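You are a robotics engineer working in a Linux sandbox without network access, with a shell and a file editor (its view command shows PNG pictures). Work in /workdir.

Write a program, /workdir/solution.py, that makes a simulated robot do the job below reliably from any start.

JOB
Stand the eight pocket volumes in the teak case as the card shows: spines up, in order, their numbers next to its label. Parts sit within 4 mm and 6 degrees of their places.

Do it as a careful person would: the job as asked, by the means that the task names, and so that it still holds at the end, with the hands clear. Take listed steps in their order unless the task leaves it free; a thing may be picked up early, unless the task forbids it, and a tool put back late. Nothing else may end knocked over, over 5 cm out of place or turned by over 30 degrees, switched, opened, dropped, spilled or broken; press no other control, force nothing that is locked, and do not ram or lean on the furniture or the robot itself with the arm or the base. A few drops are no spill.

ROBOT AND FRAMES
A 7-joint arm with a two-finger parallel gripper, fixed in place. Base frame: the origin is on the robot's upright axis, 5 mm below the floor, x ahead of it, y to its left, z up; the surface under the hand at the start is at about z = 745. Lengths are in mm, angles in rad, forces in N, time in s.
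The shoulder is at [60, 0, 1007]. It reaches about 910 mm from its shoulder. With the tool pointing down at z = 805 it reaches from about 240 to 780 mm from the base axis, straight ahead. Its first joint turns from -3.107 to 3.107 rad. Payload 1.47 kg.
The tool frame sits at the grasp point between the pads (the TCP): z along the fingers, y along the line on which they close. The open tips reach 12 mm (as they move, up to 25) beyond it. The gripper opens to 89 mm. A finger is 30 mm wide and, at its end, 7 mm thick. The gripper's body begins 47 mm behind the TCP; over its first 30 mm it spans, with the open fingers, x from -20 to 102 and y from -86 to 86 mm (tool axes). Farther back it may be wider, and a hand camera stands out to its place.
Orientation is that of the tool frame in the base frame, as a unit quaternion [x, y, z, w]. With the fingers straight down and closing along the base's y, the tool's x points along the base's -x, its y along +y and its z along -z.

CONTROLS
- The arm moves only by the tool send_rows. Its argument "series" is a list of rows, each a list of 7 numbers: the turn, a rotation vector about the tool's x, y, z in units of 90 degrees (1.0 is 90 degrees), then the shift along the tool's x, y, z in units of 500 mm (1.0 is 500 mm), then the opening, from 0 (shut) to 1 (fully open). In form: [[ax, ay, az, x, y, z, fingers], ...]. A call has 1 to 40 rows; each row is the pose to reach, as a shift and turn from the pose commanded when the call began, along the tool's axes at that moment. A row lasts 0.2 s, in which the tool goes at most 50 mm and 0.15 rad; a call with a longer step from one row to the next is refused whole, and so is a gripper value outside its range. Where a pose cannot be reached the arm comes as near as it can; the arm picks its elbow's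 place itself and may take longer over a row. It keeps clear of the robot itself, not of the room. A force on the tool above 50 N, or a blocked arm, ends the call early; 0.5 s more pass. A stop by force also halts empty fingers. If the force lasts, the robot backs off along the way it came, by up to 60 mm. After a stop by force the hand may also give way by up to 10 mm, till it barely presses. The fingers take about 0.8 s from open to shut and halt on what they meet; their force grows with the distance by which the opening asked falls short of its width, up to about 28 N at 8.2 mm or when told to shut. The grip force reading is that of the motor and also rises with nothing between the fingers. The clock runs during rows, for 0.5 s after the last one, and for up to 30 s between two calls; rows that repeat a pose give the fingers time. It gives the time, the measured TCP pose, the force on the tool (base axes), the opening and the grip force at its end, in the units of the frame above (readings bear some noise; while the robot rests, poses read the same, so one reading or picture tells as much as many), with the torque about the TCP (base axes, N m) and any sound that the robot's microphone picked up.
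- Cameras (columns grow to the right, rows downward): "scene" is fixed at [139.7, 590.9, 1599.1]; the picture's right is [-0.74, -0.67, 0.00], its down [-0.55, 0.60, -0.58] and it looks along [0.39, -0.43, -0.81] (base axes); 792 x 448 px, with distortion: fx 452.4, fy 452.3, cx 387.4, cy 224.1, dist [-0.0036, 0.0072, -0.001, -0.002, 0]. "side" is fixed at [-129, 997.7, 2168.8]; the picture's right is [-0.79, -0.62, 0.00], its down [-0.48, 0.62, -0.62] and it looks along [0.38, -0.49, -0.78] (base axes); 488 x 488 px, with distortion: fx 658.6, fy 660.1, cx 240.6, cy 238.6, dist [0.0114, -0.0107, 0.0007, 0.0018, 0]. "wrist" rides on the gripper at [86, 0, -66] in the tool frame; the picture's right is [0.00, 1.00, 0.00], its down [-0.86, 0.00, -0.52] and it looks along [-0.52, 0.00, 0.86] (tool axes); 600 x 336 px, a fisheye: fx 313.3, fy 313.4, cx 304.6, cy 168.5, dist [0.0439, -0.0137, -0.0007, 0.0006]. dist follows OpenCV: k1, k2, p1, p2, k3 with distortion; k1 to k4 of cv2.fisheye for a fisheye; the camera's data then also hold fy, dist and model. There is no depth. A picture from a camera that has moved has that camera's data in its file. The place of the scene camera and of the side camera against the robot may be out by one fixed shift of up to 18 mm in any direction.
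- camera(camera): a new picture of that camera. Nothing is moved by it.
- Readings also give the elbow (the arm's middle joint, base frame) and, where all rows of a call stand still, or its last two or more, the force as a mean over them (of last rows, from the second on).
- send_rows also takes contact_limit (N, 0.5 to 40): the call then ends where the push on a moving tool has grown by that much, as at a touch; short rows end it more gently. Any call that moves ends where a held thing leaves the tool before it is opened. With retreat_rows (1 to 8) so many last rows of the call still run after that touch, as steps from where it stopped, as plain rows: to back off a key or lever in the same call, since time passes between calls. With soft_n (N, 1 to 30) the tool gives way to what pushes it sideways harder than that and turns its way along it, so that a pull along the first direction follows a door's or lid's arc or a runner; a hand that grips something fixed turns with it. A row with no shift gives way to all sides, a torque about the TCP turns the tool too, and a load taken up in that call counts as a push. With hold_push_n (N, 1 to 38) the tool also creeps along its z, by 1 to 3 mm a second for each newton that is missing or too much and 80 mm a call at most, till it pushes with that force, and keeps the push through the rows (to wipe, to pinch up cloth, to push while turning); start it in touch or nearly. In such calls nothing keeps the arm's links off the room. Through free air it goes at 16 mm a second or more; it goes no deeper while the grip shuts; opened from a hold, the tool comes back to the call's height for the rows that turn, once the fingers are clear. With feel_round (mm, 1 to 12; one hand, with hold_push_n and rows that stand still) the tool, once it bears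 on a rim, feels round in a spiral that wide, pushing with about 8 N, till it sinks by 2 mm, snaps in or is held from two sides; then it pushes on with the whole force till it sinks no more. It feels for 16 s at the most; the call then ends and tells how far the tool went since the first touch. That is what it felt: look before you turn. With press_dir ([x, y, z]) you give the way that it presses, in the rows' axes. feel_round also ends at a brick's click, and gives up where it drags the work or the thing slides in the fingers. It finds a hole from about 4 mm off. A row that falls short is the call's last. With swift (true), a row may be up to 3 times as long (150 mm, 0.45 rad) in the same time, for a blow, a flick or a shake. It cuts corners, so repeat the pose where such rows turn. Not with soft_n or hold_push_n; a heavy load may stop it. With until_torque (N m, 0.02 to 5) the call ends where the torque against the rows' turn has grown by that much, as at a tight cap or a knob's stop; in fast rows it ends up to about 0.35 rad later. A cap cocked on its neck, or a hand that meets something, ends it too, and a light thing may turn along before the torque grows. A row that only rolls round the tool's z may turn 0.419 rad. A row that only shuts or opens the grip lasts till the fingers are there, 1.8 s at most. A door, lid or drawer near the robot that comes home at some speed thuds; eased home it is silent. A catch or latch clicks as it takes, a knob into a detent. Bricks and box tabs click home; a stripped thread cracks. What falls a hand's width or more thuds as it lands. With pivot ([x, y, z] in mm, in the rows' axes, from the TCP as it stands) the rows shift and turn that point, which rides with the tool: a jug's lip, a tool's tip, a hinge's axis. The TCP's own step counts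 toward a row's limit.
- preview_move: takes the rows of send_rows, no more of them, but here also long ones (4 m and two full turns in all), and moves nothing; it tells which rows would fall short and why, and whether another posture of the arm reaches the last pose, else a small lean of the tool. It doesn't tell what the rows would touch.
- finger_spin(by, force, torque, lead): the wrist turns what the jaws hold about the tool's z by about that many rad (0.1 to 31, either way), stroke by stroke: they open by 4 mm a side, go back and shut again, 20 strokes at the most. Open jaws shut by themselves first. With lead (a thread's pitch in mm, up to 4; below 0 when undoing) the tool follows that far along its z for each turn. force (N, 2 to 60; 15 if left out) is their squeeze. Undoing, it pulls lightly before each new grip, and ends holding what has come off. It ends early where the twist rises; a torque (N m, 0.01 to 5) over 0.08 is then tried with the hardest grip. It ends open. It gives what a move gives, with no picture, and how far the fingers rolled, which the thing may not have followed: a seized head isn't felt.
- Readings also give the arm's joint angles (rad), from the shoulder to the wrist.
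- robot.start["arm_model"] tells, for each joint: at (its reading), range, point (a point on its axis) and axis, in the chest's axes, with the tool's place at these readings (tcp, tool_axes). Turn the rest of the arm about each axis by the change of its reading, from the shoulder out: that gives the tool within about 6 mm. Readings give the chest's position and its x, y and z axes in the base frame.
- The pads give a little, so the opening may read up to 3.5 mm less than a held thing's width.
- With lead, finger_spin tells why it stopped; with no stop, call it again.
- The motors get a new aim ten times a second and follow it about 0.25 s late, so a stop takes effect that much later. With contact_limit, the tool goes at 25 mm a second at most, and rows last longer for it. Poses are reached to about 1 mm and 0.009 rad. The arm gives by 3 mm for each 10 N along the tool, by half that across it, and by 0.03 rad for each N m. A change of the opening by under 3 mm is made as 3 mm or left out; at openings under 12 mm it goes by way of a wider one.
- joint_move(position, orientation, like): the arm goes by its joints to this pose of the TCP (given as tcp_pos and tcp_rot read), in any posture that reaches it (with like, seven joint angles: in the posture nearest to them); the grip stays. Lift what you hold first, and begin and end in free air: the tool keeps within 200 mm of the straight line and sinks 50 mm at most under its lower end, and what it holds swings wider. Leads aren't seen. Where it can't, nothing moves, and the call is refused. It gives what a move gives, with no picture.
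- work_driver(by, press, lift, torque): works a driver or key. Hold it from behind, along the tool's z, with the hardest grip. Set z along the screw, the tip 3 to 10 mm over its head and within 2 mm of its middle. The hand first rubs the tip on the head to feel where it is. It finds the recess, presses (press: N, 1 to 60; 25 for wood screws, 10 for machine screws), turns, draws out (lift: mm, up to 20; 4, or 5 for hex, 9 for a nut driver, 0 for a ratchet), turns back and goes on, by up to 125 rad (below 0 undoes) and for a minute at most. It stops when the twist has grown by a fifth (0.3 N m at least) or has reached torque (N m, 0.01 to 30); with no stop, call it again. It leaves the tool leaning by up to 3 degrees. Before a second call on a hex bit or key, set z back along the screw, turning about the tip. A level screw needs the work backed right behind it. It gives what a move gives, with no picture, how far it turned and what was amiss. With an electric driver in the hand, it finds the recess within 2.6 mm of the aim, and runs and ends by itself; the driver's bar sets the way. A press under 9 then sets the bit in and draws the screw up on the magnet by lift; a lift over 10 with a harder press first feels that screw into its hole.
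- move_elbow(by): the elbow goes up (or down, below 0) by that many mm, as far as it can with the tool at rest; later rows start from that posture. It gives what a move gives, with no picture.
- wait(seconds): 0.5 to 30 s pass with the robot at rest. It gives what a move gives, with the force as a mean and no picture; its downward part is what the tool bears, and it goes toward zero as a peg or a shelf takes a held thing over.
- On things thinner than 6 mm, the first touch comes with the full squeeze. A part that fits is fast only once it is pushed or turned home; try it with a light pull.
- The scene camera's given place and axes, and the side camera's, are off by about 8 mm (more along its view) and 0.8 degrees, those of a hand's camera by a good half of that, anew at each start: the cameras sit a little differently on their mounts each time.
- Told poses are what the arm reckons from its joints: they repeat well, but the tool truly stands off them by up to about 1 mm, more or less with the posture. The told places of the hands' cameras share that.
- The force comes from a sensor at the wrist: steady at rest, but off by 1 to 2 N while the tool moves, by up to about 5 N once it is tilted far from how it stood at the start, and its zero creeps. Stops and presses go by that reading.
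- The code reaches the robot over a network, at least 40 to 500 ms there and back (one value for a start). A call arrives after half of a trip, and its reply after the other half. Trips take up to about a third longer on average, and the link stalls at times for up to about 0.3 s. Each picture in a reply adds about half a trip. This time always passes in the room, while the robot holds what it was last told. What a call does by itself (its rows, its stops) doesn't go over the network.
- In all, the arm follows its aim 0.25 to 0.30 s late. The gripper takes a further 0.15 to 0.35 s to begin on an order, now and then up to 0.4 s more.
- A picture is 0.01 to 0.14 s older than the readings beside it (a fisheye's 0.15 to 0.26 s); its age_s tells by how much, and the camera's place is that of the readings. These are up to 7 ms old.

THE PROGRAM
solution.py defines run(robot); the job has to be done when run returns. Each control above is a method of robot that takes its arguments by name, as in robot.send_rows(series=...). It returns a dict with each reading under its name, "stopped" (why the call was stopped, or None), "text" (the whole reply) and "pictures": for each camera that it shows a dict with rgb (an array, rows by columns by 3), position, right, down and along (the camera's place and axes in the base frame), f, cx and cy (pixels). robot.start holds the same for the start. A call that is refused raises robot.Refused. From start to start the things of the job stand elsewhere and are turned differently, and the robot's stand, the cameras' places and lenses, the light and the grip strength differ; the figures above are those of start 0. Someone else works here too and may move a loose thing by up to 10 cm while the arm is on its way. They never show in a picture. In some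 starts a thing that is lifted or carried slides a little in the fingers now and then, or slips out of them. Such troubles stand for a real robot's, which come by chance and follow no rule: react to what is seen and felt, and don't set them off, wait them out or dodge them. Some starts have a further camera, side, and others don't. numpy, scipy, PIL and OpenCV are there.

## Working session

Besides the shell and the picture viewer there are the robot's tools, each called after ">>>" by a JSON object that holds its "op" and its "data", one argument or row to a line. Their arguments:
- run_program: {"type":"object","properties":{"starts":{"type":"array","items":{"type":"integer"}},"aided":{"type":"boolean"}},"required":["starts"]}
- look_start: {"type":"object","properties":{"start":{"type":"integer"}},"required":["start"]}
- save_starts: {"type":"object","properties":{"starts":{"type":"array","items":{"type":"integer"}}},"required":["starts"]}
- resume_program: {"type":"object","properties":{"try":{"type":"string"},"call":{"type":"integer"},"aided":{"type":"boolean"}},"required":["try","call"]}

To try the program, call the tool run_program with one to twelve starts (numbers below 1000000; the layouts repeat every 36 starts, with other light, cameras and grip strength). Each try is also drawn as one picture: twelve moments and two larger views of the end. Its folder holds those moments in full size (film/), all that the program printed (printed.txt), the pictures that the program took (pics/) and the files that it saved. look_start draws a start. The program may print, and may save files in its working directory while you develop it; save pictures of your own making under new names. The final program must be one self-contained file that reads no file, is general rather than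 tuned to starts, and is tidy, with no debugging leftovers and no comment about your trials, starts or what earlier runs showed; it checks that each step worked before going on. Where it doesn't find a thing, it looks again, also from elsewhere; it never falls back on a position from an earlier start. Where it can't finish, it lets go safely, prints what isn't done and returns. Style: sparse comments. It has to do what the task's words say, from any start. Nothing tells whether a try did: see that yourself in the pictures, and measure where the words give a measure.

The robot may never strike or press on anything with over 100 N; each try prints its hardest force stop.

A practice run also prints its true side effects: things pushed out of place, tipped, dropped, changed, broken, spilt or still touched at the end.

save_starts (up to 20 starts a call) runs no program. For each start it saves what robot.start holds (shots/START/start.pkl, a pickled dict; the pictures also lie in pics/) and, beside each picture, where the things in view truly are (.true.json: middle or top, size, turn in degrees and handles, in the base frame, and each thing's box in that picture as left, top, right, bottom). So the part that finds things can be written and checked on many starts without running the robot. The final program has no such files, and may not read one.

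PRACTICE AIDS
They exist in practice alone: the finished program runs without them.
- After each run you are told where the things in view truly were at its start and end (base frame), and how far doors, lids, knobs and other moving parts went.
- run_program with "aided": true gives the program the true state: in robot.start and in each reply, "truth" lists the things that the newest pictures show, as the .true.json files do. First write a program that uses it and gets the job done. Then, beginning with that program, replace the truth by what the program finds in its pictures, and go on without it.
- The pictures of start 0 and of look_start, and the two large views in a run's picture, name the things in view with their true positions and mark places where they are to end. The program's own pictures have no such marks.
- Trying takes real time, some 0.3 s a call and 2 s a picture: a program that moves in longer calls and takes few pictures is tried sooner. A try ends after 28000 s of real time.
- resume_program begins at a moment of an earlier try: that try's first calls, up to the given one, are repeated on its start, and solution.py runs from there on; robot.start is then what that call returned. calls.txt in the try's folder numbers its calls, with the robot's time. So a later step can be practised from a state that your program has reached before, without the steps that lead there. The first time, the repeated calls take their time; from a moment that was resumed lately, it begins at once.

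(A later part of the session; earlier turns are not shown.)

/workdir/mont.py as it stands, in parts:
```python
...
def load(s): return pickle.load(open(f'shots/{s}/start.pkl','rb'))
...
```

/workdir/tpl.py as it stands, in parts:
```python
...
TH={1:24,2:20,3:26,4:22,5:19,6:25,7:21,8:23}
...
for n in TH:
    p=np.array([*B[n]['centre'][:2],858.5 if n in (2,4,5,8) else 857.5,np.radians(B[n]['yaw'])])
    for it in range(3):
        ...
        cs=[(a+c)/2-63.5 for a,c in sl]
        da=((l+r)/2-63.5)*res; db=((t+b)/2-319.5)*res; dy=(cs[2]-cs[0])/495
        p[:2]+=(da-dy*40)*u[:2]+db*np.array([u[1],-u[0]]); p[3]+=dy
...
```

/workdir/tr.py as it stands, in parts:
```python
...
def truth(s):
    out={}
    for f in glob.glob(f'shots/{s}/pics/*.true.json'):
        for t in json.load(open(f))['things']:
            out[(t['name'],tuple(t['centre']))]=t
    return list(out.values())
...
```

View /workdir/v/g.png

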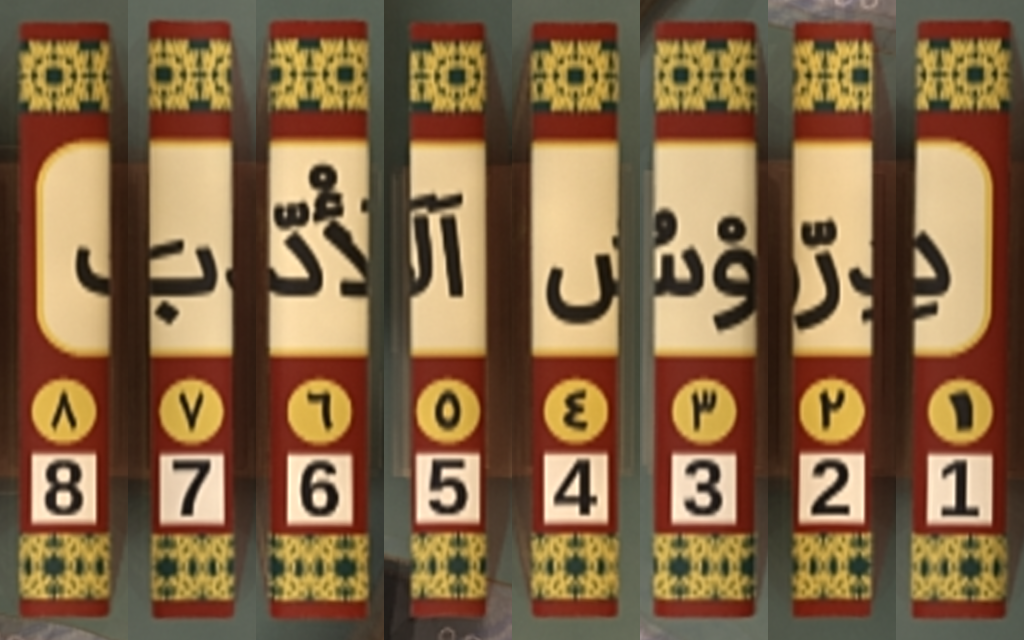

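```bash
cd /workdir; sed -i "s/,np.radians(B\[n\]\['yaw'\])\])/,(-1.4371 if n in (2,4,5,8) else -1.0254)+np.pi*(n in (2,7))])/; s/dy=(cs\[2\]-cs\[0\])\/495/dy=0/" tpl.py; python3 tpl.py | cut -c1-130
cat > tpl2.py <<'E'
import pickle,cv2,numpy as np,base64,textwrap
out=pickle.load(open('tpl.pkl','rb'));TH={1:24,2:20,3:26,4:22,5:19,6:25,7:21,8:23}
ims=[]
for n in range(8,0,-1):
    T,t,b=out[n]; g=cv2.cvtColor(T.astype(np.float32),cv2.COLOR_RGB2GRAY); k=(b-t)*.25/140.4
    x=63.5+(np.arange(TH[n]*4)-(TH[n]*4-1)/2)*k; y=(t+b)/2+(np.arange(600)-299.5)*k
    X,Y=np.meshgrid(x,y); im=cv2.remap(g,X.astype(np.float32),Y.astype(np.float32),cv2.INTER_CUBIC)
    ims.append(cv2.resize(im,(TH[n],150),interpolation=cv2.INTER_AREA))
A=np.clip(np.hstack(ims),0,255).astype(np.uint8)
ok,b=cv2.imencode('.jpg',A,[cv2.IMWRITE_JPEG_QUALITY,55,cv2.IMWRITE_JPEG_OPTIMIZE,1]); print(len(b),np.abs(cv2.imdecode(b,0)*1.-A).mean())
open('art.txt','w').write('\n'.join(textwrap.wrap(base64.b64encode(b).decode(),116)))
E
python3 tpl2.py; mkdir -p src
cat > src/a_head.py <<'E'
"""Stand the eight pocket volumes in the teak case: spines up, in order, numbers next to the label.

Poses are 4x4 matrices in the base frame, in mm. A volume's frame sits on the middle of its spine: x across it,
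y away from the number, z out of the spine. The case's frame sits in the middle of its rim: x from volume 8
to volume 1, y away from the label, z up.
"""
import base64
import itertools
import time

import cv2
import numpy as np
from scipy.spatial.transform import Rotation

THICK = {8: 23, 7: 21, 6: 25, 5: 19, 4: 22, 3: 26, 2: 20, 1: 24}
LENGTH, HEIGHT, CROWN = 150, 103.0, 2.6
INNER, WALL, RIM, FLOOR = np.array([91.5, 76.5]), 12.0, 80.0, 12.0
STAND_FLOOR = 10.0
TABLE_GUESS = 742.0
FULL_OPEN = 89.0
LENS = np.array([86.0, 0.0, -66.5])
LENS_TILT = 0.543
UP = np.array([0.0, 0.0, 1.0])


class Trouble(Exception):
    """A step did not work; the job looks again and retries."""


def pose(position=(0, 0, 0), rotvec=(0, 0, 0)):
    T = np.eye(4)
    T[:3, :3] = cv2.Rodrigues(np.array(rotvec, float))[0]
    T[:3, 3] = position
    return T


def shift(x=0.0, y=0.0, z=0.0):
    return pose((x, y, z))


def turn(x=0.0, y=0.0, z=0.0):
    return pose(rotvec=(x, y, z))


def nudge(six):
    return pose(six[:3], six[3:])


def as_six(T):
    return np.r_[T[:3, 3], Rotation.from_matrix(T[:3, :3]).as_rotvec()]


inv = np.linalg.inv
norm = np.linalg.norm


def unit(v):
    return v / (norm(v, axis=-1, keepdims=True) + 1e-12)


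def apply(T, points):
    return np.asarray(points, float) @ T[:3, :3].T + T[:3, 3]


def heading(T):
    return np.arctan2(T[1, 0] - T[0, 1], T[0, 0] + T[1, 1])


def levelled(T):
    return pose(T[:3, 3], (0, 0, heading(T)))


def grid(xs, ys):
    x, y = np.meshgrid(xs, ys)
    return np.stack([x, y, np.zeros_like(x)], -1).astype(float)


def centred(count, step):
    return (np.arange(count) - (count - 1) / 2) * step


def peak_offset(a, b, c):
    return float(np.clip((a - c) / (2 * min(a - 2 * b + c, -1e-9)), -1, 1))


def tip_reach(opening):
    """How far the finger tips stand beyond the TCP; they swing on 55 mm links."""
    return np.sqrt(55.0 ** 2 - (opening / 2 - 8.5) ** 2) - 29.8


def book_box(n, T, margin=0.0):
    half = np.array([THICK[n] / 2, LENGTH / 2, HEIGHT / 2])
    return T @ shift(z=-HEIGHT / 2), half + margin


def finger_boxes(tool, opening, margin):
    tip = tip_reach(opening)
    parts = ((3.5, 10, (15, 3.5, 10)), (7, 40, (16, 7, 22)), (20, 62, (20, 18, 18)))
    return [(tool @ shift(0, side * (opening / 2 + out), tip - back), np.array(half) + margin)
            for side in (-1, 1) for out, back, half in parts]


def solve(residuals, size, rounds):
    """Robust Gauss-Newton; residuals(x) gives the pixel errors and the prior errors."""
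    x = np.zeros(size)
    for _ in range(rounds):
        pixel, prior = residuals(x)
        scale = max(0.5, 2 * np.median(np.abs(pixel)))
        weight = np.r_[2.5 / np.sqrt(1 + (pixel / scale) ** 2), np.ones(len(prior))]
        now = np.r_[pixel, prior]
        slope = np.array([np.concatenate(residuals(x + 1e-5 * e)) - now for e in np.eye(size)]).T / 1e-5
        x = x - np.linalg.lstsq(slope * weight[:, None], now * weight, rcond=None)[0]
    return x


class Chain:
    """The arm's kinematics."""

    def __init__(self, start):
        model = start["arm_model"]
        chest = pose(start["chest position"])
        chest[:3, :3] = np.array(start["chest axes"]).T
        tool = pose(model["tcp"], Rotation.from_matrix(np.array(model["tool_axes"]).T).as_rotvec())
        self.zero = np.array(model["at"])
        self.low, self.high = np.array(model["range"]).T
        self.points = apply(chest, model["point"])
        self.axes = unit(np.array(model["axis"]) @ chest[:3, :3].T)
        self.tool = chest @ tool
        self.shoulder = self.points[1]
        self.span = norm(self.points[3] - self.shoulder) + norm(self.points[5] - self.points[3])
        wrist = apply(inv(self.tool), self.points[5])
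        self.wrist_back, self.wrist_aside = -wrist[2], norm(wrist[:2])

    def forward(self, q):
        T, points, axes = np.eye(4), [], []
        for point, axis, angle in zip(self.points, self.axes, q - self.zero):
            points.append(apply(T, point))
            axes.append(T[:3, :3] @ axis)
            T = T @ pose(rotvec=axis * angle)
            T[:3, 3] = points[-1] - T[:3, :3] @ point
        return T @ self.tool, np.array(points), np.array(axes)

    def jacobian(self, q, T):
        """How frame T moves with the joints, in its own axes."""
        _, points, axes = self.forward(q)
        return np.r_[T[:3, :3].T @ np.cross(axes, T[:3, 3] - points).T, T[:3, :3].T @ axes.T]

    def bearing(self, point):
        return np.arctan2(point[1] - self.shoulder[1], point[0] - self.shoulder[0])

    def radius(self, point):
        return norm(point[:2] - self.shoulder[:2])

    def slack(self, T):
        """The stretch that the arm has left at this tool pose."""
        x, y, z = apply(inv(T), self.shoulder)
        return self.span - np.hypot(np.hypot(x, y) - self.wrist_aside, z + self.wrist_back)

    def posture(self, T):
        """Joint angles for T with the elbow up and the joints off their stops, or None."""
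        if self.slack(T) < 0.5:
            return None
        q = np.array([self.bearing(apply(T, (0, 0, -self.wrist_back))), 0.4, 0, 1.5, 0, 1.24, 0])
        rest = inv(self.forward(q)[0]) @ T
        q[6] = heading(rest)
        scale = np.array([1, 1, 1, 300, 300, 300]) / 300
        low, high = self.low + 0.1, self.high - 0.15
        low[3] = 0.42
        for step in range(70):
            now = self.forward(q)[0]
            error = as_six(inv(now) @ T) * scale
            excess = np.clip(q, low, high) - q
            rows = np.r_[self.jacobian(q, now) * scale[:, None], np.diag(0.05 * (excess != 0)), 0.002 * np.eye(7)[2:3]]
            change = np.linalg.lstsq(rows, np.r_[error, 0.05 * excess, -0.002 * q[2]], rcond=None)[0]
            q = q + change * min(1.0, (0.3 if step < 25 else 0.03) / (np.abs(change).max() + 1e-9))
            if np.abs(change).max() < 1e-3:
                break
        good = norm(error) < 3e-3 and np.all(q > self.low) and np.all(q < self.high)
        return q if good else None

E
cat > src/b_vision.py <<'E'

class View:
    """A wrist picture. Its pose is corrected by the calibration: six mount errors and seven joint offsets."""

    def __init__(self, picture, chain, joints, opening, calibration):
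        self.rgb = np.asarray(picture["rgb"], np.float32)
        self.grey = cv2.cvtColor(self.rgb, cv2.COLOR_RGB2GRAY)
        axes = np.array([picture["right"], picture["down"], picture["along"]]).T
        self.told = pose(picture["position"], Rotation.from_matrix(axes).as_rotvec())
        self.focal = np.array([picture["f"], picture.get("fy", picture["f"])])
        self.centre = np.array([picture["cx"], picture["cy"]])
        self.bend = np.r_[np.array(picture["dist"])[3::-1], 1.0]
        self.sway = chain.jacobian(np.array(joints), self.told)
        self.opening = opening
        self.correct(calibration)

    def pose_with(self, calibration):
        return self.told @ nudge(calibration[:6] + self.sway @ calibration[6:])

    def correct(self, calibration):
        self.pose = self.pose_with(calibration)
        self.eye = self.pose[:3, 3]
        mount = pose(LENS, (0, -LENS_TILT, 0)) @ turn(z=np.pi / 2)
        self.tool = self.told @ nudge(self.sway @ calibration[6:]) @ inv(mount)
        self.fingers = finger_boxes(self.tool, self.opening, 2.0 if calibration.any() else 6.0)

    def pixels(self, points):
        local = apply(inv(self.pose), points)
        off = norm(local[..., :2], axis=-1) + 1e-9
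        angle = np.minimum(np.arctan2(off, local[..., 2]), 1.5)
        radius = angle * np.polyval(self.bend, angle ** 2)
        return (local[..., :2] * (radius / off)[..., None] * self.focal + self.centre).astype(np.float32)

    def sample(self, image, points):
        return cv2.remap(image, self.pixels(points), None, cv2.INTER_CUBIC, borderMode=cv2.BORDER_REPLICATE)

    def grain(self, point):
        """Millimetres to a pixel at this point."""
        return norm(point - self.eye) / self.focal[0]

    def shows(self, points, boxes):
        uv = self.pixels(points)
        seen = np.all((uv > 1) & (uv < np.array(self.grey.shape[::-1]) - 2), axis=-1)
        for T, half in boxes:
            eye = apply(inv(T), self.eye)
            ray = apply(inv(T), points) - eye + 1e-9
            a, b = (-half - eye) / ray, (half - eye) / ray
            enter, leave = np.minimum(a, b).max(-1), np.maximum(a, b).min(-1)
            seen &= ~((enter < leave) & (enter < 1) & (leave > 0))
        return seen

    def sighting(self, model_point, seen_at, along, weight):
        """Says that the model point lies in the plane through the lens and a line that was seen."""
        normal = unit(np.cross(seen_at - self.eye, along)) @ self.pose[:3, :3]
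        return np.r_[model_point, normal * weight * self.focal[0]]


def misfit(camera, T, sightings):
    return np.sum(unit(apply(inv(camera) @ T, sightings[:, :3])) * sightings[:, 3:], axis=1)


def fit(view, sightings, guess, spread):
    six = solve(lambda x: (misfit(view.pose, guess @ nudge(x), sightings), x / np.array(spread)), 6, 5)
    return guess @ nudge(six)


def load_spines():
    art = cv2.imdecode(np.frombuffer(base64.b64decode(SPINE_ART), np.uint8), cv2.IMREAD_GRAYSCALE)
    strips = np.split(art[::-1].astype(np.float32), np.cumsum(list(THICK.values()))[:-1], axis=1)
    return {n: cv2.resize(s, None, fx=2, fy=2, interpolation=cv2.INTER_CUBIC) for n, s in zip(THICK, strips)}


def spine_surface(n, points):
    points = np.array(points, float)
    points[..., 2] = -CROWN * np.minimum(1, (2 * points[..., 0] / THICK[n]) ** 2)
    return points


def blurred(image, sigma):
    return cv2.GaussianBlur(image, (0, 0), sigma)


def match_spine(view, n, T, search, boxes):
    """Finds patches of volume n's spine within search mm of pose T: their sightings and correlations."""
    grain = view.grain(T[:3, 3])
    art = blurred(SPINES[n], max(0.7, 1.3 * grain))
    pad = int(2 * search)
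    points = apply(T, spine_surface(n, grid(centred(art.shape[1] + 2 * pad, 0.5), centred(300 + 2 * pad, 0.5))))
    picture = blurred(view.sample(view.grey, points), 1.3 if grain < 0.45 else 0.8)
    seen = view.shows(points[pad:-pad, [pad + 7, -pad - 8]], boxes).all(axis=1)
    dy, dx = np.gradient(art)
    sightings, scores = [], []
    for top in range(2, 263, 20):
        rows = slice(top, top + 36)
        slopes = np.c_[dx[rows, 4:-4].ravel(), dy[rows, 4:-4].ravel()]
        texture, ways = np.linalg.eigh(slopes.T @ slopes / len(slopes))
        if not seen[rows].all() or texture[1] < 12:
            continue
        score = cv2.matchTemplate(picture[top:top + 36 + 2 * pad, 4:-4], art[rows, 4:-4], cv2.TM_CCOEFF_NORMED)
        away = np.sum(grid(centred(2 * pad + 1, 1 / pad), centred(2 * pad + 1, 1 / pad)) ** 2, axis=-1)
        i, j = np.array(np.unravel_index((score - 0.03 * away)[1:-1, 1:-1].argmax(), (2 * pad - 1,) * 2)) + 1
        scores.append(score[i, j])
        if score[i, j] < 0.65:
            continue
        model = spine_surface(n, (0, (top + 18) / 2 - 75, 0))
        moved = 0.5 * np.array([j - pad + peak_offset(*score[i, j - 1:j + 2]),
                                i - pad + peak_offset(*score[i - 1:i + 2, j]), 0])
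        for strength, along in zip(texture, ways.T[::-1]):
            if strength > 0.15 * texture[1]:
                sightings.append(view.sighting(model, apply(T, model + moved), T[:3, :2] @ along, 1.0))
    return np.array(sightings).reshape(-1, 6), np.array(scores)


def track_spine(view, n, guess, spread, boxes=None, searches=(7, 2.5, 1.5)):
    """Refines the pose of volume n: the pose, a quality up to 1, and the sightings."""
    T, boxes = guess, view.fingers if boxes is None else boxes
    for search in searches:
        sightings, scores = match_spine(view, n, T, search, boxes)
        if len(sightings) < 7:
            return guess, 0.0, sightings
        T = fit(view, sightings, guess, spread)
    agree = np.mean(np.abs(misfit(view.pose, T, sightings)) < 1.5)
    return T, float(scores.mean() * (0.7 + 0.3 * agree)), sightings


def plan_view(view, image, z, step):
    """The picture laid flat on the plane at height z: the image, where it is valid, and its frame."""
    ahead = view.pose[:3, 2]
    drop = view.eye[2] - z
    frame = pose(view.eye + ahead * drop / max(0.75, -ahead[2]))
    frame[2, 3] = z
    ticks = centred(2 * int(min(480, 1.35 * drop) / step), step)
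    points = apply(frame, grid(ticks, ticks))
    smooth = blurred(image, max(0.3, 0.4 * step * view.focal[0] / drop))
    return view.sample(smooth, points), view.shows(points, []), frame


def spun(image, angle):
    """The plan view as seen from its frame turned by this angle."""
    middle = (image.shape[0] - 1) / 2
    matrix = cv2.getRotationMatrix2D((middle, middle), np.degrees(angle), 1)
    return cv2.warpAffine(image, matrix, image.shape[1::-1])


def peaks(score, least, frame, step):
    tops = np.argwhere((score > least) & (score == cv2.dilate(score, np.ones((9, 9), np.uint8))))
    return [(score[i, j], frame @ shift(step * (j - (score.shape[1] - 1) / 2), step * (i - (score.shape[0] - 1) / 2)))
            for i, j in tops]


def strongest(found, apart, count):
    kept = []
    for _, T in sorted(found, key=lambda item: -item[0]):
        if len(kept) < count and all(norm(T[:2, 3] - other[:2, 3]) > apart for other in kept):
            kept.append(T)
    return kept


LOOSE = (15, 15, 25, 0.08, 0.02, 0.2)


def read_number(view, T):
    """Tells which volume's spine lies at T by its title part and numerals; None if that is unclear."""
    scores = {}
    for n, art in SPINES.items():
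        points = apply(T, spine_surface(n, grid(centred(42, 0.5), centred(300, 0.5)[42:232])))
        if not view.shows(points[::9, 6:-6:9], view.fingers).all():
            return None
        art = blurred(art, max(0.7, 1.3 * view.grain(T[:3, 3])))[:, THICK[n] - 15:THICK[n] + 15]
        picture = blurred(view.sample(view.grey, points), 0.8)
        scores[n] = np.mean([cv2.matchTemplate(picture[a - 45:b - 39, c:42 - c], art[a:b, c:30 - c],
                                               cv2.TM_CCOEFF_NORMED).max()
                             for a, b, c in ((51, 81, 3), (94, 115, 6), (138, 228, 0))])
    second, best = sorted(scores, key=scores.get)[-2:]
    return best if scores[best] > 0.65 and scores[best] - scores[second] > 0.08 else None


def find_spines(view, z):
    """The volumes that stand spine up at about height z: number -> (pose, sightings)."""
    step = 2.0
    flat, valid, frame = plan_view(view, view.grey, z, step)
    flat = flat * valid + np.random.default_rng(0).normal(0, 2, flat.shape).astype(np.float32)
    common = np.mean([art[:, THICK[n] - 18:THICK[n] + 18] for n, art in SPINES.items()], axis=0)
    common = np.pad(np.pad(common, ((0, 0), (4, 4)), "edge"), ((0, 0), (4, 4)), constant_values=60)
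    common = cv2.resize(blurred(common, 1.5), (13, 75), interpolation=cv2.INTER_AREA)
    found = []
    for angle in np.radians(np.arange(0, 180, 4)):
        image = spun(flat, angle)
        for flip in (0, 1):
            score = cv2.matchTemplate(image, np.rot90(common, 2 * flip).copy(), cv2.TM_CCOEFF_NORMED)
            found += [(s, T @ turn(z=np.pi * flip)) for s, T in peaks(score, 0.45, frame @ turn(z=angle), step)]
    books = {}
    for guess in strongest(found, 13, 14):
        likeness = {n: match_spine(view, n, guess, 7, view.fingers)[1] for n in THICK}
        n = max(THICK, key=lambda k: likeness[k].mean() if len(likeness[k]) else 0)
        T, quality, sightings = track_spine(view, n, guess, LOOSE)
        number = read_number(view, T) if quality > 0.6 else None
        if number not in (None, n):
            T, quality, sightings = track_spine(view, number, guess, LOOSE)
        if number and quality > max(0.75, books.get(number, (0, 0, 0))[2]):
            books[number] = (T, sightings, quality)
    return {n: book[:2] for n, book in books.items()}


def match_rim(view, T, search, boxes):
    """Finds the rim's edges within search mm of pose T: their sightings, and how many were looked for."""
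    offsets = centred(2 * int((search + 3) / 0.3) + 1, 0.3)
    eye = apply(inv(T), view.eye)
    shade = np.log(view.rgb + 25)
    sightings, tried = [], 0
    for axis, side, outer in itertools.product((0, 1), (-1, 1), (0, 1)):
        along = np.eye(3)[1 - axis]
        middle = np.eye(3)[axis] * side * (INNER[axis] + WALL * outer)
        off_rim = np.eye(3)[axis] * side * (1 if outer else -1)
        wall_width = (eye - middle) @ off_rim * RIM / (eye[2] + RIM)
        if -1 < wall_width < (14 if outer else 3):
            continue
        for place in centred(9 if axis else 8, 18):
            model = middle + along * place
            points = apply(T, model + offsets[:, None] * off_rim + centred(17, 1)[:, None, None] * along)
            if not view.shows(points[::8, len(offsets) // 2], boxes).all():
                continue
            tried += 1
            grain = view.grain(points[8, 0])
            profile = cv2.GaussianBlur(view.sample(shade, points).mean(0), (1, 0), 0.1, sigmaY=2 * grain)
            slope = np.gradient(profile, axis=0) * grain / 0.3
            light = slope @ (0.3, 0.59, 0.11)
            edge = np.hypot(light, 0.7 * (slope[:, 0] - slope[:, 1])) if outer else np.abs(light)
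            tops = [i for i in range(10, len(edge) - 10) if edge[i - 1] < edge[i] >= edge[i + 1]
                    and edge[i] > max(0.012, 0.4 * edge[5:-5].max())]
            if tops:
                i = tops[0]
                seen_at = model + off_rim * (offsets[i] + 0.3 * peak_offset(*edge[i - 1:i + 2]))
                weight = min(1.0, edge[i] / 0.04) * (0.5 if outer and wall_width > 0 else 0.8)
                sightings.append(view.sighting(model, apply(T, seen_at), T[:3, :3] @ along, weight))
    return np.array(sightings).reshape(-1, 6), tried


def track_case(view, guess, lift, boxes=(), searches=(6, 2.5, 1.5)):
    """Refines the case's pose, its height within about lift mm: the pose, a quality up to 1, and the sightings."""
    T = guess
    for search in searches:
        sightings, tried = match_rim(view, T, search, view.fingers + list(boxes))
        if len(sightings) < 10:
            return guess, 0.0, sightings
        T = fit(view, sightings, guess, (20, 20, lift, 0.002, 0.002, 0.2))
    good = sightings[np.abs(misfit(view.pose, T, sightings)) < 0.8]
    at_ends = np.sum(np.abs(good[:, 0]) > INNER[0] - 1)
    return levelled(T), len(good) / tried * (min(at_ends, len(good) - at_ends) >= 3), sightings


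def woodiness(rgb):
    red, green, blue = np.moveaxis(np.maximum(rgb, 0) + 3, -1, 0)
    return ((red > 1.12 * green) & (red < 2.9 * green) & (blue < 1.05 * green) & (blue < 0.75 * red)).astype(np.float32)


def find_case(view, z, boxes=()):
    """The case with its rim at about height z, either way round: (pose, sightings) or None."""
    step = 3.0
    flat, valid, frame = plan_view(view, view.rgb, z, step)
    layers = np.dstack([np.log(np.maximum(flat, 0) + 25), woodiness(flat) * valid])
    found = []
    for angle in np.radians(np.arange(0, 180, 3)):
        image = spun(layers, angle)
        score = 0
        for axis in (0, 1):
            size = (1, 49) if axis == 0 else (59, 1)
            smooth = cv2.blur(image, size)
            edge = np.sqrt(np.minimum(norm(np.gradient(smooth[..., :3], axis=1 - axis), axis=2) / 0.15, 1))
            edge = cv2.dilate(edge, np.ones((3, 3), np.uint8)) + edge
            for side in (-1, 1):
                for layer, out in ((edge / 32, 0), (edge / 32, WALL), (smooth[..., 3] / 8, WALL / 2)):
                    score = score + np.roll(layer, side * int(round((INNER[axis] + out) / step + 0.01)), 1 - axis)
        found += peaks(score, 0.55, frame @ turn(z=angle), step)
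    best, result = 0, None
    for guess in strongest(found, 8, 6):
        T, quality, sightings = track_case(view, guess, 10, boxes, (6, 4, 2.5, 1.5))
        if quality < 0.6 or len(sightings) < 24:
            continue
        ring = apply(T, [[(INNER[0] + 6) * x, (INNER[1] + 6) * y, 0] for s in np.linspace(-1, 1, 12)
                         for x, y in ((s, 1), (s, -1), (1, s), (-1, s))])
        ring = ring[view.shows(ring, view.fingers + list(boxes))]
        if woodiness(view.sample(blurred(view.rgb, 1), ring[None])).mean() > 0.8 and quality * len(sightings) > best:
            best, result = quality * len(sightings), (T, sightings)
    return result


def label_evidence(view, case, boxes):
    """Above zero if this picture puts the pale label on the case's -y wall, below zero if on the other."""
    evidence = 0.0
    for side in (-1, 1):
        wall = case @ shift(0, side * (INNER[1] + WALL), 0) @ turn(x=np.pi / 2)
        points = apply(wall, grid(centred(40, 4), np.arange(-28, -15, 3)))
        seen = view.shows(points, view.fingers + list(boxes))
        facing = side * unit(view.eye - points[2, 20]) @ case[:3, 1]
        if facing > 0.2 and seen.mean() > 0.25:
            colour = view.sample(view.rgb, points)[seen] + 5
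            rim = apply(case, grid(centred(40, 4), [side * (INNER[1] + WALL / 2)]))
            wood = np.median(view.sample(view.rgb, rim)[0], axis=0) + 5
            pale = np.mean((colour[:, 2] > 1.25 * wood[2]) & (colour[:, 1] / colour[:, 0] > 1.15 * wood[1] / wood[0]))
            evidence -= side * facing * seen.mean() * np.clip((pale - 0.25) * 4, -1, 2)
    return evidence


CALIBRATION_SPREAD = np.r_[[5.0] * 3, [0.008] * 3, [0.002] * 7]


def calibrate(records):
    """Adjusts the calibration so that all (view, name, pose, sightings) records agree on where things stand."""
    things, links = [], []
    for view, name, T, sightings in records:
        same = [k for k, (other, U) in enumerate(things)
                if other == name and norm(T[:2, 3] - U[:2, 3]) < 25 and T[:3, 0] @ U[:3, 0] > 0.998]
        if not same:
            things.append((name, levelled(T)))
        links.append((view, same[-1] if same else len(things) - 1, sightings))
    spread = np.concatenate([CALIBRATION_SPREAD] + [
        (50, 50, 50, 0.0005, 0.0005, 1) if name == "case" else (50, 50, 50, 0.05, 0.01, 1) for name, _ in things])

    def residuals(x):
        cameras = {view: view.pose_with(x[:13]) for view in {link[0] for link in links}}
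        poses = [T @ nudge(six) for (_, T), six in zip(things, x[13:].reshape(-1, 6))]
        return np.concatenate([misfit(cameras[view], poses[k], s) for view, k, s in links]), 2 * x / spread

    x = solve(residuals, len(spread), 7)
    return x[:13], float(np.median(np.abs(residuals(x)[0])))

E
cat > mk.py <<'E'
import glob,sys
s=''.join(open(f).read() for f in sorted(glob.glob('src/[a-y]_*.py')))
s=s.rstrip('\n')+'\n\n\n# The print on the eight spines, 8 to 1 as on the card: a grey JPEG with one pixel to the millimetre.\nSPINE_ART = """\n'+open('art.txt').read()+'\n"""\nSPINES = load_spines()\n'
open('main.py','w').write(s)
open('solution.py','w').write(s+''.join(open(f).read() for f in sys.argv[1:]))
E
python3 mk.py
cat > t3.py <<'E'
import pickle,re
from main import *
np.set_printoptions(precision=4,suppress=True,linewidth=150)
S=pickle.load(open('runs/004_start22/shots.pkl','rb')); C=Chain(S[0])
L=open('runs/004_start22/printed.txt').read().splitlines()
Q=[np.array(S[0]['joint angles'])]+[np.array(eval(re.findall(r'\[[^\]]*\]',l)[2])) for k,l in enumerate(L) if k not in (0,21)]
V=[View(s['pictures']['wrist'],C,q,89,np.zeros(13)) for s,q in zip(S,Q)]
rec=[]
for i in (0,1,6,10,16,20,21,26,30,36,40,41,42,43,44):
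    v=V[i];t=time.time(); b=find_spines(v,855); t1=time.time(); c=find_case(v,822)
    if c and c[0][0,0]>0: c=track_case(v,c[0]@turn(z=np.pi),10)[::2]
    print(i,sorted(b),None if c is None else (as_six(c[0]).round(2),len(c[1]),round(label_evidence(v,c[0],[]),2)),round(t1-t,1),round(time.time()-t1,1))
    rec+=[(v,n,*x) for n,x in b.items()]
    if c: rec.append((v,'case',*c))
t=time.time();x,e=calibrate(rec); print(x,e,time.time()-t)
for v in V: v.correct(x)
for name in ('case',2,5,1,3):
    A=[as_six(fit(v,s,levelled(T),LOOSE)) for v,n,T,s in rec if n==name]
    print(name,len(A),np.mean(A,0),np.std(A,0))
t=time.time()
for yaw in (0,.1,1,2,3,-1):
    print(C.posture(pose((700,0,900))@turn(z=yaw)@turn(x=np.pi)))
print(time.time()-t)
E
python3 t3.py
```

```text
1 8 [473.57 292.75 857.5   -1.03] label 16.21 bands 140.09 w [22.39 26.08 23.85] c [-0.54  1.25 -0.03] ends [-74.8   74.68]
2 8 [ 360.61 -146.12  858.5     1.7 ] label 16.31 bands 139.34 w [18.93 19.65 18.35] c [ 0.38 -0.01  0.74] ends [-74.35  74.2 ]
3 6 [417.83 384.55 857.5   -1.03] label 16.13 bands 139.63 w [23.79 25.45 23.26] c [-0.73 -0.07 -0.25] ends [-74.58  74.4 ]
4 6 [ 374.68 -252.42  858.5    -1.44] label 15.93 bands 139.37 w [22.12 21.7  21.44] c [-0.22 -0.27 -0.22] ends [-74.32  74.33]
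5 6 [353.28 -93.25 858.5   -1.44] label 15.9 bands 138.98 w [18.53 18.8  17.78] c [-0.1   0.05 -0.25] ends [-74.3   74.12]
6 6 [501.39 246.84 857.5   -1.03] label 16.25 bands 140.25 w [23.19 24.79 23.09] c [ 0.52 -0.17  0.48] ends [-74.8   74.67]
7 8 [445.75 338.9  857.5    2.12] label 16.06 bands 139.97 w [19.72 20.55 18.94] c [-0.03  0.12 -0.73] ends [-74.68  74.55]
8 8 [ 367.54 -199.2   858.5    -1.44] label 16.14 bands 139.29 w [21.79 23.   22.47] c [ 0.15 -0.15  0.1 ] ends [-74.35  74.16]
5846 5.271740740740741
0 [] (array([419.41,  68.69, 812.03,  -0.  ,  -0.  ,  -3.05]), 60, 0.0) 0.8 1.0
1 [2, 4, 5, 8] None 0.9 0.8
6 [2, 4, 5, 8] (array([709.06, -90.13, 817.54,  -0.  ,  -0.  ,  -3.12]), 20, 0.0) 1.3 0.9
10 [2, 4, 5, 8] (array([413.42,  46.68, 828.34,  -0.  ,  -0.  ,  -3.05]), 35, np.float64(0.22)) 1.4 0.8
16 [2, 4, 5, 8] (array([437.14,  43.06, 827.5 ,  -0.  ,  -0.  ,  -3.04]), 27, np.float64(-0.37)) 1.4 0.9
20 [2, 4, 5, 8] None 1.1 0.8
21 [1, 3, 6, 7] None 0.9 0.8
26 [1, 3, 6, 7] (array([419.39,  69.49, 812.53,  -0.  ,  -0.  ,  -3.05]), 30, np.float64(0.86)) 1.2 0.8
30 [1, 3, 6, 7] None 1.2 0.8
36 [1, 3, 6, 7] None 1.2 0.8
40 [1, 3, 6, 7] (array([434.14,  97.42, 820.39,   0.  ,   0.  ,   1.66]), 32, 0.0) 1.0 0.8
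41 [1, 6, 7] (array([423.49,  69.93, 813.2 ,  -0.  ,  -0.  ,  -3.05]), 68, 0.0) 1.1 0.9
42 [] (array([418.25,  74.22, 812.32,  -0.  ,  -0.  ,  -3.05]), 63, 0.0) 0.9 0.9
43 [1, 2, 5, 7, 8] (array([414.15,  69.34, 811.95,  -0.  ,  -0.  ,  -3.05]), 68, 0.0) 0.9 1.0
44 [] (array([417.09,  64.97, 811.37,  -0.  ,  -0.  ,  -3.05]), 63, 0.0) 1.0 1.0
[-0.0128  4.3607 -9.7598 -0.0021  0.0002  0.0032  0.0001  0.0027 -0.0022 -0.0005  0.0029 -0.0011  0.0001] 0.08917596013345275 0.6843626499176025
case 10 [450.8464  52.9172 825.6684  -0.0012   0.0025  -2.5873] [87.2811 49.489   4.963   0.0075  0.0245  1.4158]
2 6 [ 360.4076 -145.6265  857.5519    0.0025    0.0029    1.7044] [0.2527 0.1827 0.5306 0.0019 0.0021 0.0022]
5 6 [353.1234 -92.2392 857.5074  -0.0001   0.0001  -1.4374] [0.2224 0.1683 0.376  0.0022 0.0019 0.0011]
1 7 [474.099  292.8617 857.4788   0.0019  -0.0011  -1.0267] [0.1172 0.1914 0.3284 0.0014 0.0008 0.0011]
3 5 [418.149  385.2762 857.1907   0.0009  -0.0005  -1.0274] [0.0393 0.1545 0.3152 0.0012 0.0007 0.0007]
[ 0.0001  0.6466 -0.      1.3253  0.      1.1694  0.0001]
[ 0.0001  0.6466 -0.      1.3253  0.      1.1694 -0.0999]
[-0.      0.6465  0.      1.3255  0.      1.1694 -1.    ]
[-0.0001  0.6466 -0.      1.3253  0.      1.1694 -2.0001]
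[-0.0881  0.6504  0.1266  1.3243 -0.083   1.1718 -2.9549]
[0.0001 0.6469 0.     1.3249 0.     1.1696 1.0001]
0.009786605834960938
```

```bash
cd /workdir; cat > t4.py <<'E'
from main import *; from mont import load; from tr import truth
def grip(flip,lean,off): return shift(0,off,-18)@turn(z=np.pi/2*flip)@turn(x=np.pi)@turn(y=lean)@shift(z=-25)
for s in range(36):
    d=load(s);C=Chain(d);T=truth(s);c=[t for t in T if 'case' in t['name']][0]
    p=d['pictures']['scene'];h=p['position']+p['along']*(800-p['position'][2])/p['along'][2]
    case=pose([*c['centre'][:2],c['foot_top_z'][1]],(0,0,np.radians(c['yaw'])))
    x=-90;out=[]
    for n,t in THICK.items():
        b=[q for q in T if 'volume' in q['name'] and q['size'][0]==t][0]
        B=pose([*b['centre'][:2],b['foot_top_z'][1]],(0,0,np.radians(b['yaw']))); G=case@shift(x+t/2,0,35);x+=t
        res=None
        for lean in sorted(range(-30,31,5),key=abs):
            g=grip(1,np.radians(lean),0)
            if min(C.slack(X@g) for X in (B,B@shift(z=40),G@shift(z=75)))>5: res=lean;break
        g=grip(1,0,0)
        if res!=0: out.append(f'{n}:{res}({C.slack(B@shift(z=40)@g):.0f},{C.slack(G@shift(z=75)@g):.0f})')
    print(s,round(np.degrees(C.bearing(h)-C.bearing(case[:3,3]))),round(C.radius(case[:3,3])),round(np.degrees(heading(case)-C.bearing(case[:3,3]))%180),' '.join(out))
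E
python3 t4.py
```

```text
0 1 429 180 
1 -11 347 163 
2 -7 450 174 
3 -9 479 53 3:None(-51,223)
4 7 409 2 
5 -8 468 158 7:-5(2,268)
6 6 627 76 7:-5(-10,80)
7 -2 460 157 3:-10(-38,253)
8 12 680 162 3:15(-3,-12) 2:None(204,-33) 1:None(49,-53)
9 11 485 55 3:10(-5,216)
10 1 549 70 
11 3 483 5 3:-10(-27,175)
12 -6 641 160 3:10(-12,28) 1:15(65,-13)
13 1 537 176 
14 -1 486 75 
15 -4 529 128 
16 -8 428 162 3:None(-68,229)
17 4 516 72 3:None(-79,181)
18 3 511 78 
19 -2 472 74 
20 -5 571 85 
21 -2 412 158 
22 -3 365 174 
23 -1 510 157 3:-20(-43,149)
24 -6 527 156 
25 6 373 75 
26 4 525 66 3:None(-80,177)
27 3 557 10 3:None(-34,168)
28 4 490 103 
29 7 559 168 
30 7 601 77 3:None(-20,101)
31 3 506 89 
32 0 582 154 3:5(3,143)
33 -7 528 155 
34 -5 622 155 7:-10(-14,123) 3:None(-58,46)
35 -2 547 169 
```

```bash
cd /workdir; cat > src/c_arm.py <<'E'

class Arm:
    """Moves by absolute tool poses and takes wrist pictures."""

    def __init__(self, robot):
        self.robot = robot
        self.chain = Chain(robot.start)
        self.calibration = np.zeros(13)
        self.reply = robot.start
        self.pose = self.measured()
        self.opening = self.width

    @property
    def width(self):
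        return self.reply["grip_width"]

    @property
    def joints(self):
        return np.array(self.reply["joint angles"])

    @property
    def force(self):
        return np.array(self.reply["ft_force"])

    def measured(self):
        return pose(self.reply["tcp_pos"], Rotation.from_quat(self.reply["tcp_rot"]).as_rotvec())

    def arrived(self, reply, goal):
        self.reply = reply
        miss = as_six(inv(goal) @ self.measured())
        there = not reply["stopped"] and norm(miss[:3]) < 12 and norm(miss[3:]) < 0.08
        self.pose = goal if there else self.measured()
        return there

    def move(self, *goals, opening=None, step=25.0, hold=0, **options):
        """Straight lines through the goals; opening may be one value or one for each goal."""
        openings = np.broadcast_to(self.opening if opening is None else opening, len(goals))
        path, last = [], self.pose
        for goal, width in zip(goals, openings):
            six = as_six(inv(last) @ goal)
            count = int(max(norm(six[:3]) / step, norm(six[3:]) / min(0.13, step / 150)) + 1)
            path += [(last @ nudge(six * (k + 1) / count), width) for k in range(count)]
            last = goal
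        path += path[-1:] * hold
        for first in range(0, len(path), 40):
            part = path[first:first + 40]
            rows = []
            for T, width in part:
                six = as_six(inv(self.pose) @ T)
                rows.append(np.r_[six[3:] / (np.pi / 2), six[:3] / 500, np.clip(width / FULL_OPEN, 0, 1)].tolist())
            reply = self.robot.send_rows(series=rows, **options)
            self.opening = float(part[-1][1])
            if not self.arrived(reply, part[-1][0]):
                return False
        return True

    def fingers(self, opening, hold=1):
        return self.move(self.pose, opening=opening, hold=hold)

    def rise(self, height, **options):
        return self.move(self.in_reach(shift(z=height) @ self.pose), **options)

    def in_reach(self, T, pivot=None, spare=6.0):
        """T, leaned away from the robot about the pivot just as far as it takes to be reached."""
        pivot = T[:3, 3] if pivot is None else pivot
        axis = unit(np.cross(pivot - self.chain.shoulder, UP))
        for angle in np.arange(0, 0.9, 0.01):
            leaned = pose(pivot, axis * angle) @ pose(-pivot) @ T
            if self.chain.slack(leaned) >= spare:
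                return leaned
        raise Trouble("out of reach")

    def travel(self, goal, splits=2):
        """Goes by the joints through free air, by way of a raised midpoint where the path would sag."""
        q = self.chain.posture(goal)
        if q is None:
            raise Trouble("no posture for a pose")
        middle = self.chain.forward((q + self.joints) / 2)[0]
        sag = min(goal[2, 3], self.pose[2, 3]) - middle[2, 3]
        if sag > 6 and splits:
            self.travel(self.in_reach(shift(z=sag + 3) @ middle), splits - 1)
            return self.travel(goal, splits - 1)
        try:
            reply = self.robot.joint_move(position=goal[:3, 3].tolist(), like=q.tolist(),
                                          orientation=Rotation.from_matrix(goal[:3, :3]).as_quat().tolist())
        except self.robot.Refused as refusal:
            raise Trouble(str(refusal)) from refusal
        if not self.arrived(reply, goal):
            raise Trouble(f"stopped on the way ({reply['stopped']})")

    def look(self):
        time.sleep(0.4)
        picture = self.robot.camera(camera="wrist")["pictures"]["wrist"]
        return View(picture, self.chain, self.joints, self.width, self.calibration)

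    def view_pose(self, target, distance, swing=0.0, slant=0.0):
        """A tool pose whose camera faces the target, from above or slanted over the fingers."""
        lens = pose(target) @ turn(z=self.chain.bearing(target) + swing) @ turn(x=np.pi) @ turn(y=-slant)
        return self.in_reach(lens @ shift(z=-distance) @ turn(y=LENS_TILT) @ pose(-LENS), np.array(target), 15)

    def look_at(self, target, distance, swing=0.0, slant=0.0):
        self.travel(self.view_pose(target, distance, swing, slant))
        if self.width < FULL_OPEN - 3:
            self.fingers(FULL_OPEN, 0)
        return self.look()

E
cat > src/d_job.py <<'E'

DEPTH = 18.0


def grip_pose(n, flip, lean, depth=DEPTH):
    """The tool in the frame of volume n."""
    return shift(z=-depth) @ turn(z=flip * np.pi / 2) @ turn(x=np.pi) @ turn(y=lean) @ shift(z=-tip_reach(THICK[n]))


class Job:
    def __init__(self, robot):
        self.arm = Arm(robot)
        self.chain = self.arm.chain
        scene = robot.start["pictures"]["scene"]
        eye, along = np.array(scene["position"]), np.array(scene["along"])
        self.bearing = self.chain.bearing(eye + along * (TABLE_GUESS + 60 - eye[2]) / along[2])
        self.table = TABLE_GUESS
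        self.case = None
        self.books = {}
        self.placed = []

    def boxes(self, but=None, margin=1.0):
        return [book_box(n, T, margin) for n, T in self.books.items() if n != but]

    def take_in(self, view, records):
        for n, (T, sightings) in find_spines(view, self.table + HEIGHT + STAND_FLOOR).items():
            self.books[n] = T
            records.append((view, n, T, sightings))
        if self.case is None:
            found = find_case(view, self.table + RIM, self.boxes())
            if found and len(found[1]) >= 40:
                self.case = found[0]
        if self.case is not None:
            T, quality, sightings = track_case(view, self.case, 10, self.boxes(), (10, 5, 2.5, 1.5))
            print('case', quality, len(sightings))
            if quality > 0.8 and len(sightings) >= 40:
                self.case = T
                records.append((view, "case", T, sightings))

    def survey(self):
        arm, records = self.arm, []
        arm.rise(max(0, self.table + 330 - arm.pose[2, 3]), step=45)
        for swing in (-0.5, 0.5, 0):
            target = apply(pose(self.chain.shoulder, (0, 0, self.bearing + swing)), (540, 0, 0))
            target[2] = self.table + HEIGHT
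            self.take_in(arm.look_at(target, 390), records)
        for swing, slant in ((-1.7, 0.3), (0, -0.25), (1.7, 0.3), (0, 0.45)):
            self.take_in(arm.look_at(self.case[:3, 3], 290, swing, slant), records)
        arm.calibration, error = calibrate(records)
        print('cal', arm.calibration.round(4), error, [r[1] for r in records])
        for view, name, T, sightings in sorted(records, key=lambda r: -r[0].grain(r[2][:3, 3])):
            view.correct(arm.calibration)
            if name == "case":
                self.case = levelled(fit(view, sightings, T, (20, 20, 20, 0.002, 0.002, 0.2)))
            else:
                self.books[name] = fit(view, sightings, levelled(T), LOOSE)
        self.table = self.case[2, 3] - RIM
        evidence = [label_evidence(view, self.case, self.boxes()) for view in {r[0] for r in records}]
        print('label', np.round(evidence, 2))
        if sum(evidence) < 0:
            self.case = self.case @ turn(z=np.pi)
        self.far = 1 if apply(inv(self.case), self.chain.shoulder)[0] < 0 else -1
        self.order = sorted(THICK)[::self.far]
        print('case', as_six(self.case).round(3), {n: as_six(T).round(2) for n, T in self.books.items()})

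    def slot(self, n):
        before = self.order[:self.order.index(n)]
        return self.far * (INNER[0] - sum(THICK[k] for k in before) - THICK[n] / 2)

    def in_case(self, x, lift=0.0):
        return self.case @ shift(x, 0, FLOOR + HEIGHT - RIM + lift)

    def choose_grip(self, n):
        options = []
        for flip, lean in itertools.product((-1, 1), (0,)):
            grip = grip_pose(n, flip, lean)
            ends = (self.books[n] @ grip, self.in_case(self.slot(n), 75) @ grip)
            postures = [self.chain.posture(self.arm.in_reach(T)) for T in ends]
            if all(q is not None for q in postures):
                options.append((max(abs(q[6]) + abs(q[2]) for q in postures), flip, lean))
        return grip_pose(n, *min(options)[1:])

    def held(self, view, n, guess):
        T, quality, s = track_spine(view, n, view.tool @ guess, (2, 10, 10, 0.1, 0.003, 0.03), [])
        print('held', round(quality, 2), len(s), as_six(inv(view.tool @ guess) @ T).round(4))
        return inv(view.tool) @ T

    def pick(self, n):
        arm = self.arm
        grip = self.choose_grip(n)
        arm.travel(arm.in_reach(shift(z=DEPTH + 45) @ levelled(self.books[n]) @ grip))
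        arm.fingers(THICK[n] + 18, 0)
        view = arm.look()
        T, quality, _ = track_spine(view, n, levelled(self.books[n]), LOOSE)
        print('pick', n, round(quality, 2), read_number(view, T), as_six(inv(levelled(self.books[n])) @ T).round(4), T[:3, 3].round(1))
        T = levelled(T)
        drift = arm.pose @ inv(view.tool)
        arm.move(drift @ shift(z=DEPTH + 8) @ T @ grip)
        if not arm.move(drift @ T @ grip, step=4, contact_limit=6):
            raise Trouble("touch")
        arm.fingers(0, 2)
        self.held(arm.look(), n, inv(grip))
        del self.books[n]
        arm.rise(self.table + 2 * HEIGHT + FLOOR + 18 - T[2, 3])
        return grip

    def place(self, n, grip):
        arm = self.arm
        slot = self.slot(n)
        entry = slot - self.far * 10
        arm.travel(arm.in_reach(self.in_case(entry, HEIGHT + 18) @ grip @ shift(x=15)))
        for k in range(2):
            view = arm.look()
            hand = self.held(view, n, inv(grip))
            T, quality, s = track_case(view, self.case, 0.5, self.boxes() + [book_box(n, view.tool @ hand, 1.5)])
            print('case', round(quality, 2), len(s), as_six(inv(self.case) @ T).round(4))
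            self.case = T
            print('book in case', as_six(inv(self.in_case(entry)) @ view.tool @ hand).round(4))
            d = as_six(grip @ hand)
            hand = inv(grip) @ nudge(d * (1, 1, 1, 0, 0, 1))
            drift = arm.pose @ inv(view.tool)
            tool = lambda x, lift: drift @ self.in_case(x, lift) @ inv(hand)
            arm.move(tool(entry, HEIGHT + 8 if k == 0 else RIM - FLOOR + 6), tool(entry, RIM - FLOOR + 6))
        if n == self.order[-1]:
            arm.move(tool(slot, RIM - FLOOR + 6), step=3, hold=2)
            entry = slot - self.far * 1.5
            arm.move(tool(entry, RIM - FLOOR + 6), step=3, hold=2)
        lift = DEPTH + 2 if self.placed else 1
        if not arm.move(tool(entry, lift), step=4, contact_limit=6):
            raise Trouble("touch")
        if n != self.order[-1]:
            arm.move(tool(slot - self.far * 1, lift), step=3, hold=2)
            arm.move(tool(slot, lift), step=3, hold=2)
            arm.move(tool(slot + self.far * 1, lift), step=3, hold=2)
            arm.move(tool(slot - self.far * 0.3, lift), step=3, hold=2)
        arm.fingers(THICK[n] + 4, 2)
        arm.rise(60)
        self.placed.append(n)
        self.books[n] = self.in_case(slot)
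        view = arm.look()
        for k in self.placed:
            T, quality, _ = track_spine(view, k, self.books[k], LOOSE)
            if quality > 0.7:
                self.books[k] = T
                print('  placed', k, round(quality, 2), as_six(inv(self.in_case(self.slot(k))) @ T).round(3))


def run(robot):
    job = Job(robot)
    job.survey()
    for n in job.order:
        job.place(n, job.pick(n))
E
cat > dbg.py <<'E'


import pickle as _pk
np.set_printoptions(suppress=True, linewidth=170)
_run = run
class _Spy:
    def __init__(s, r):
        s._r = r; s.start = r.start; s.Refused = r.Refused; s.log = [('start', {}, r.start)]; s.n = 0
    def __getattr__(s, name):
        def call(**kw):
            s.n += 1
            try:
                o = getattr(s._r, name)(**kw)
            except s.Refused as e:
                print(f'#{s.n} {name} REFUSED {e}'); s.log.append((name, kw, None)); raise
            s.log.append((name, kw, o))
            if 'tcp_pos' in o:
                print(f"#{s.n} {name[:4]} t{o['t']} {o['tcp_pos']} F{o['ft_force']} T{o['ft_torque']} g{o['grip_width']}/{o['gripper_force']}".replace(', ', ','), o['stopped'] or '', *[f'{k}={v}' for k, v in o.items() if k not in s.start and k != "joints allow a turn about the tool's z of"])
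            else:
                print(f'#{s.n} {name}')
            return o
        return call
def run(robot):
    spy = _Spy(robot)
    try:
        _run(spy)
    finally:
        _pk.dump(spy.log, open('log.pkl', 'wb'))
        print(' ' * 1500)
E
python3 mk.py dbg.py
```

```text
(no output)
```

>>> {"op": "run_program", "data": {
  "starts": [0],
  "aided": true
}}

```text
start 0: the program crashed; ended at 56 s after 29 calls; force stops 0; side effects: vs vol1 is still touched; picture: runs/005_start0/film.png
truly, at the start (base frame, mm): teak book case middle [465.0, 142.0, 785.0], turned 19.0 degrees; pocket volume middle [364.0, 451.0, 807.0], turned -85.0 degrees; pocket volume middle [369.0, 398.0, 807.0], turned 95.0 degrees; pocket volume middle [373.0, 344.0, 807.0], turned -85.0 degrees; pocket volume middle [378.0, 290.0, 807.0], turned -85.0 degrees; pocket volume middle [587.0, -25.0, 807.0], turned -85.0 degrees; pocket volume middle [591.0, -79.0, 807.0], turned 95.0 degrees; pocket volume middle [595.0, -133.0, 807.0], turned -85.0 degrees; pocket volume middle [600.0, -187.0, 807.0], turned -85.0 degrees; sorting stand middle [593.0, -106.0, 764.0], turned -85.0 degrees
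truly, at the end (base frame, mm): teak book case middle [465.0, 142.0, 785.0], turned 19.0 degrees; pocket volume middle [364.0, 451.0, 807.0], turned -85.0 degrees; pocket volume middle [369.0, 398.0, 807.0], turned 95.0 degrees; pocket volume middle [542.0, 169.0, 877.0], turned 18.0 degrees; pocket volume middle [378.0, 290.0, 807.0], turned -85.0 degrees; pocket volume middle [587.0, -25.0, 807.0], turned -85.0 degrees; pocket volume middle [591.0, -79.0, 807.0], turned 95.0 degrees; pocket volume middle [595.0, -133.0, 807.0], turned -85.0 degrees; pocket volume middle [600.0, -187.0, 807.0], turned -85.0 degrees; picture card middle [744.0, 319.0, 878.0], turned -89.0 degrees; sorting stand middle [371.0, 371.0, 764.0], turned -85.0 degrees; sorting stand middle [593.0, -106.0, 764.0], turned -85.0 degrees
31  0.0029  0.0048  0.007 ]
#28 send t54.0 [538.9,172.4,941.8] F[0.2,-0.1,-2.9] T[0.03,0.03,0.0] g24.1/27.6 
#29 send t55.5 [539.0,171.9,936.6] F[0.0,-0.3,-2.0] T[0.08,0.08,0.02] g24.1/27.6 stopped in row 4: the force on the tool changed by as much as was asked; the commanded pose now lies on the row's line, as far along as the tool got stopped in row 4=the force on the tool changed by as much as was asked; the commanded pose now lies on the row's line, as far along as the tool got
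                                                                                                                                                                                                                                                                                                                                                                                                                                                                                                                                                                                                                                                                                                                                                                                                                                                                                                                                                                                                                                                                                                                                                                                                                                                                                                                                                                                                                                                                                                                                                            
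Traceback (most recent call last):
  File "solution.py", line 865, in run
    _run(spy)
    ~~~~^^^^^
  File "solution.py", line 765, in run
    job.place(n, job.pick(n))
    ~~~~~~~~~^^^^^^^^^^^^^^^^
  File "solution.py", line 743, in place
    raise Trouble("touch")
<run_path>.Trouble: touch
```

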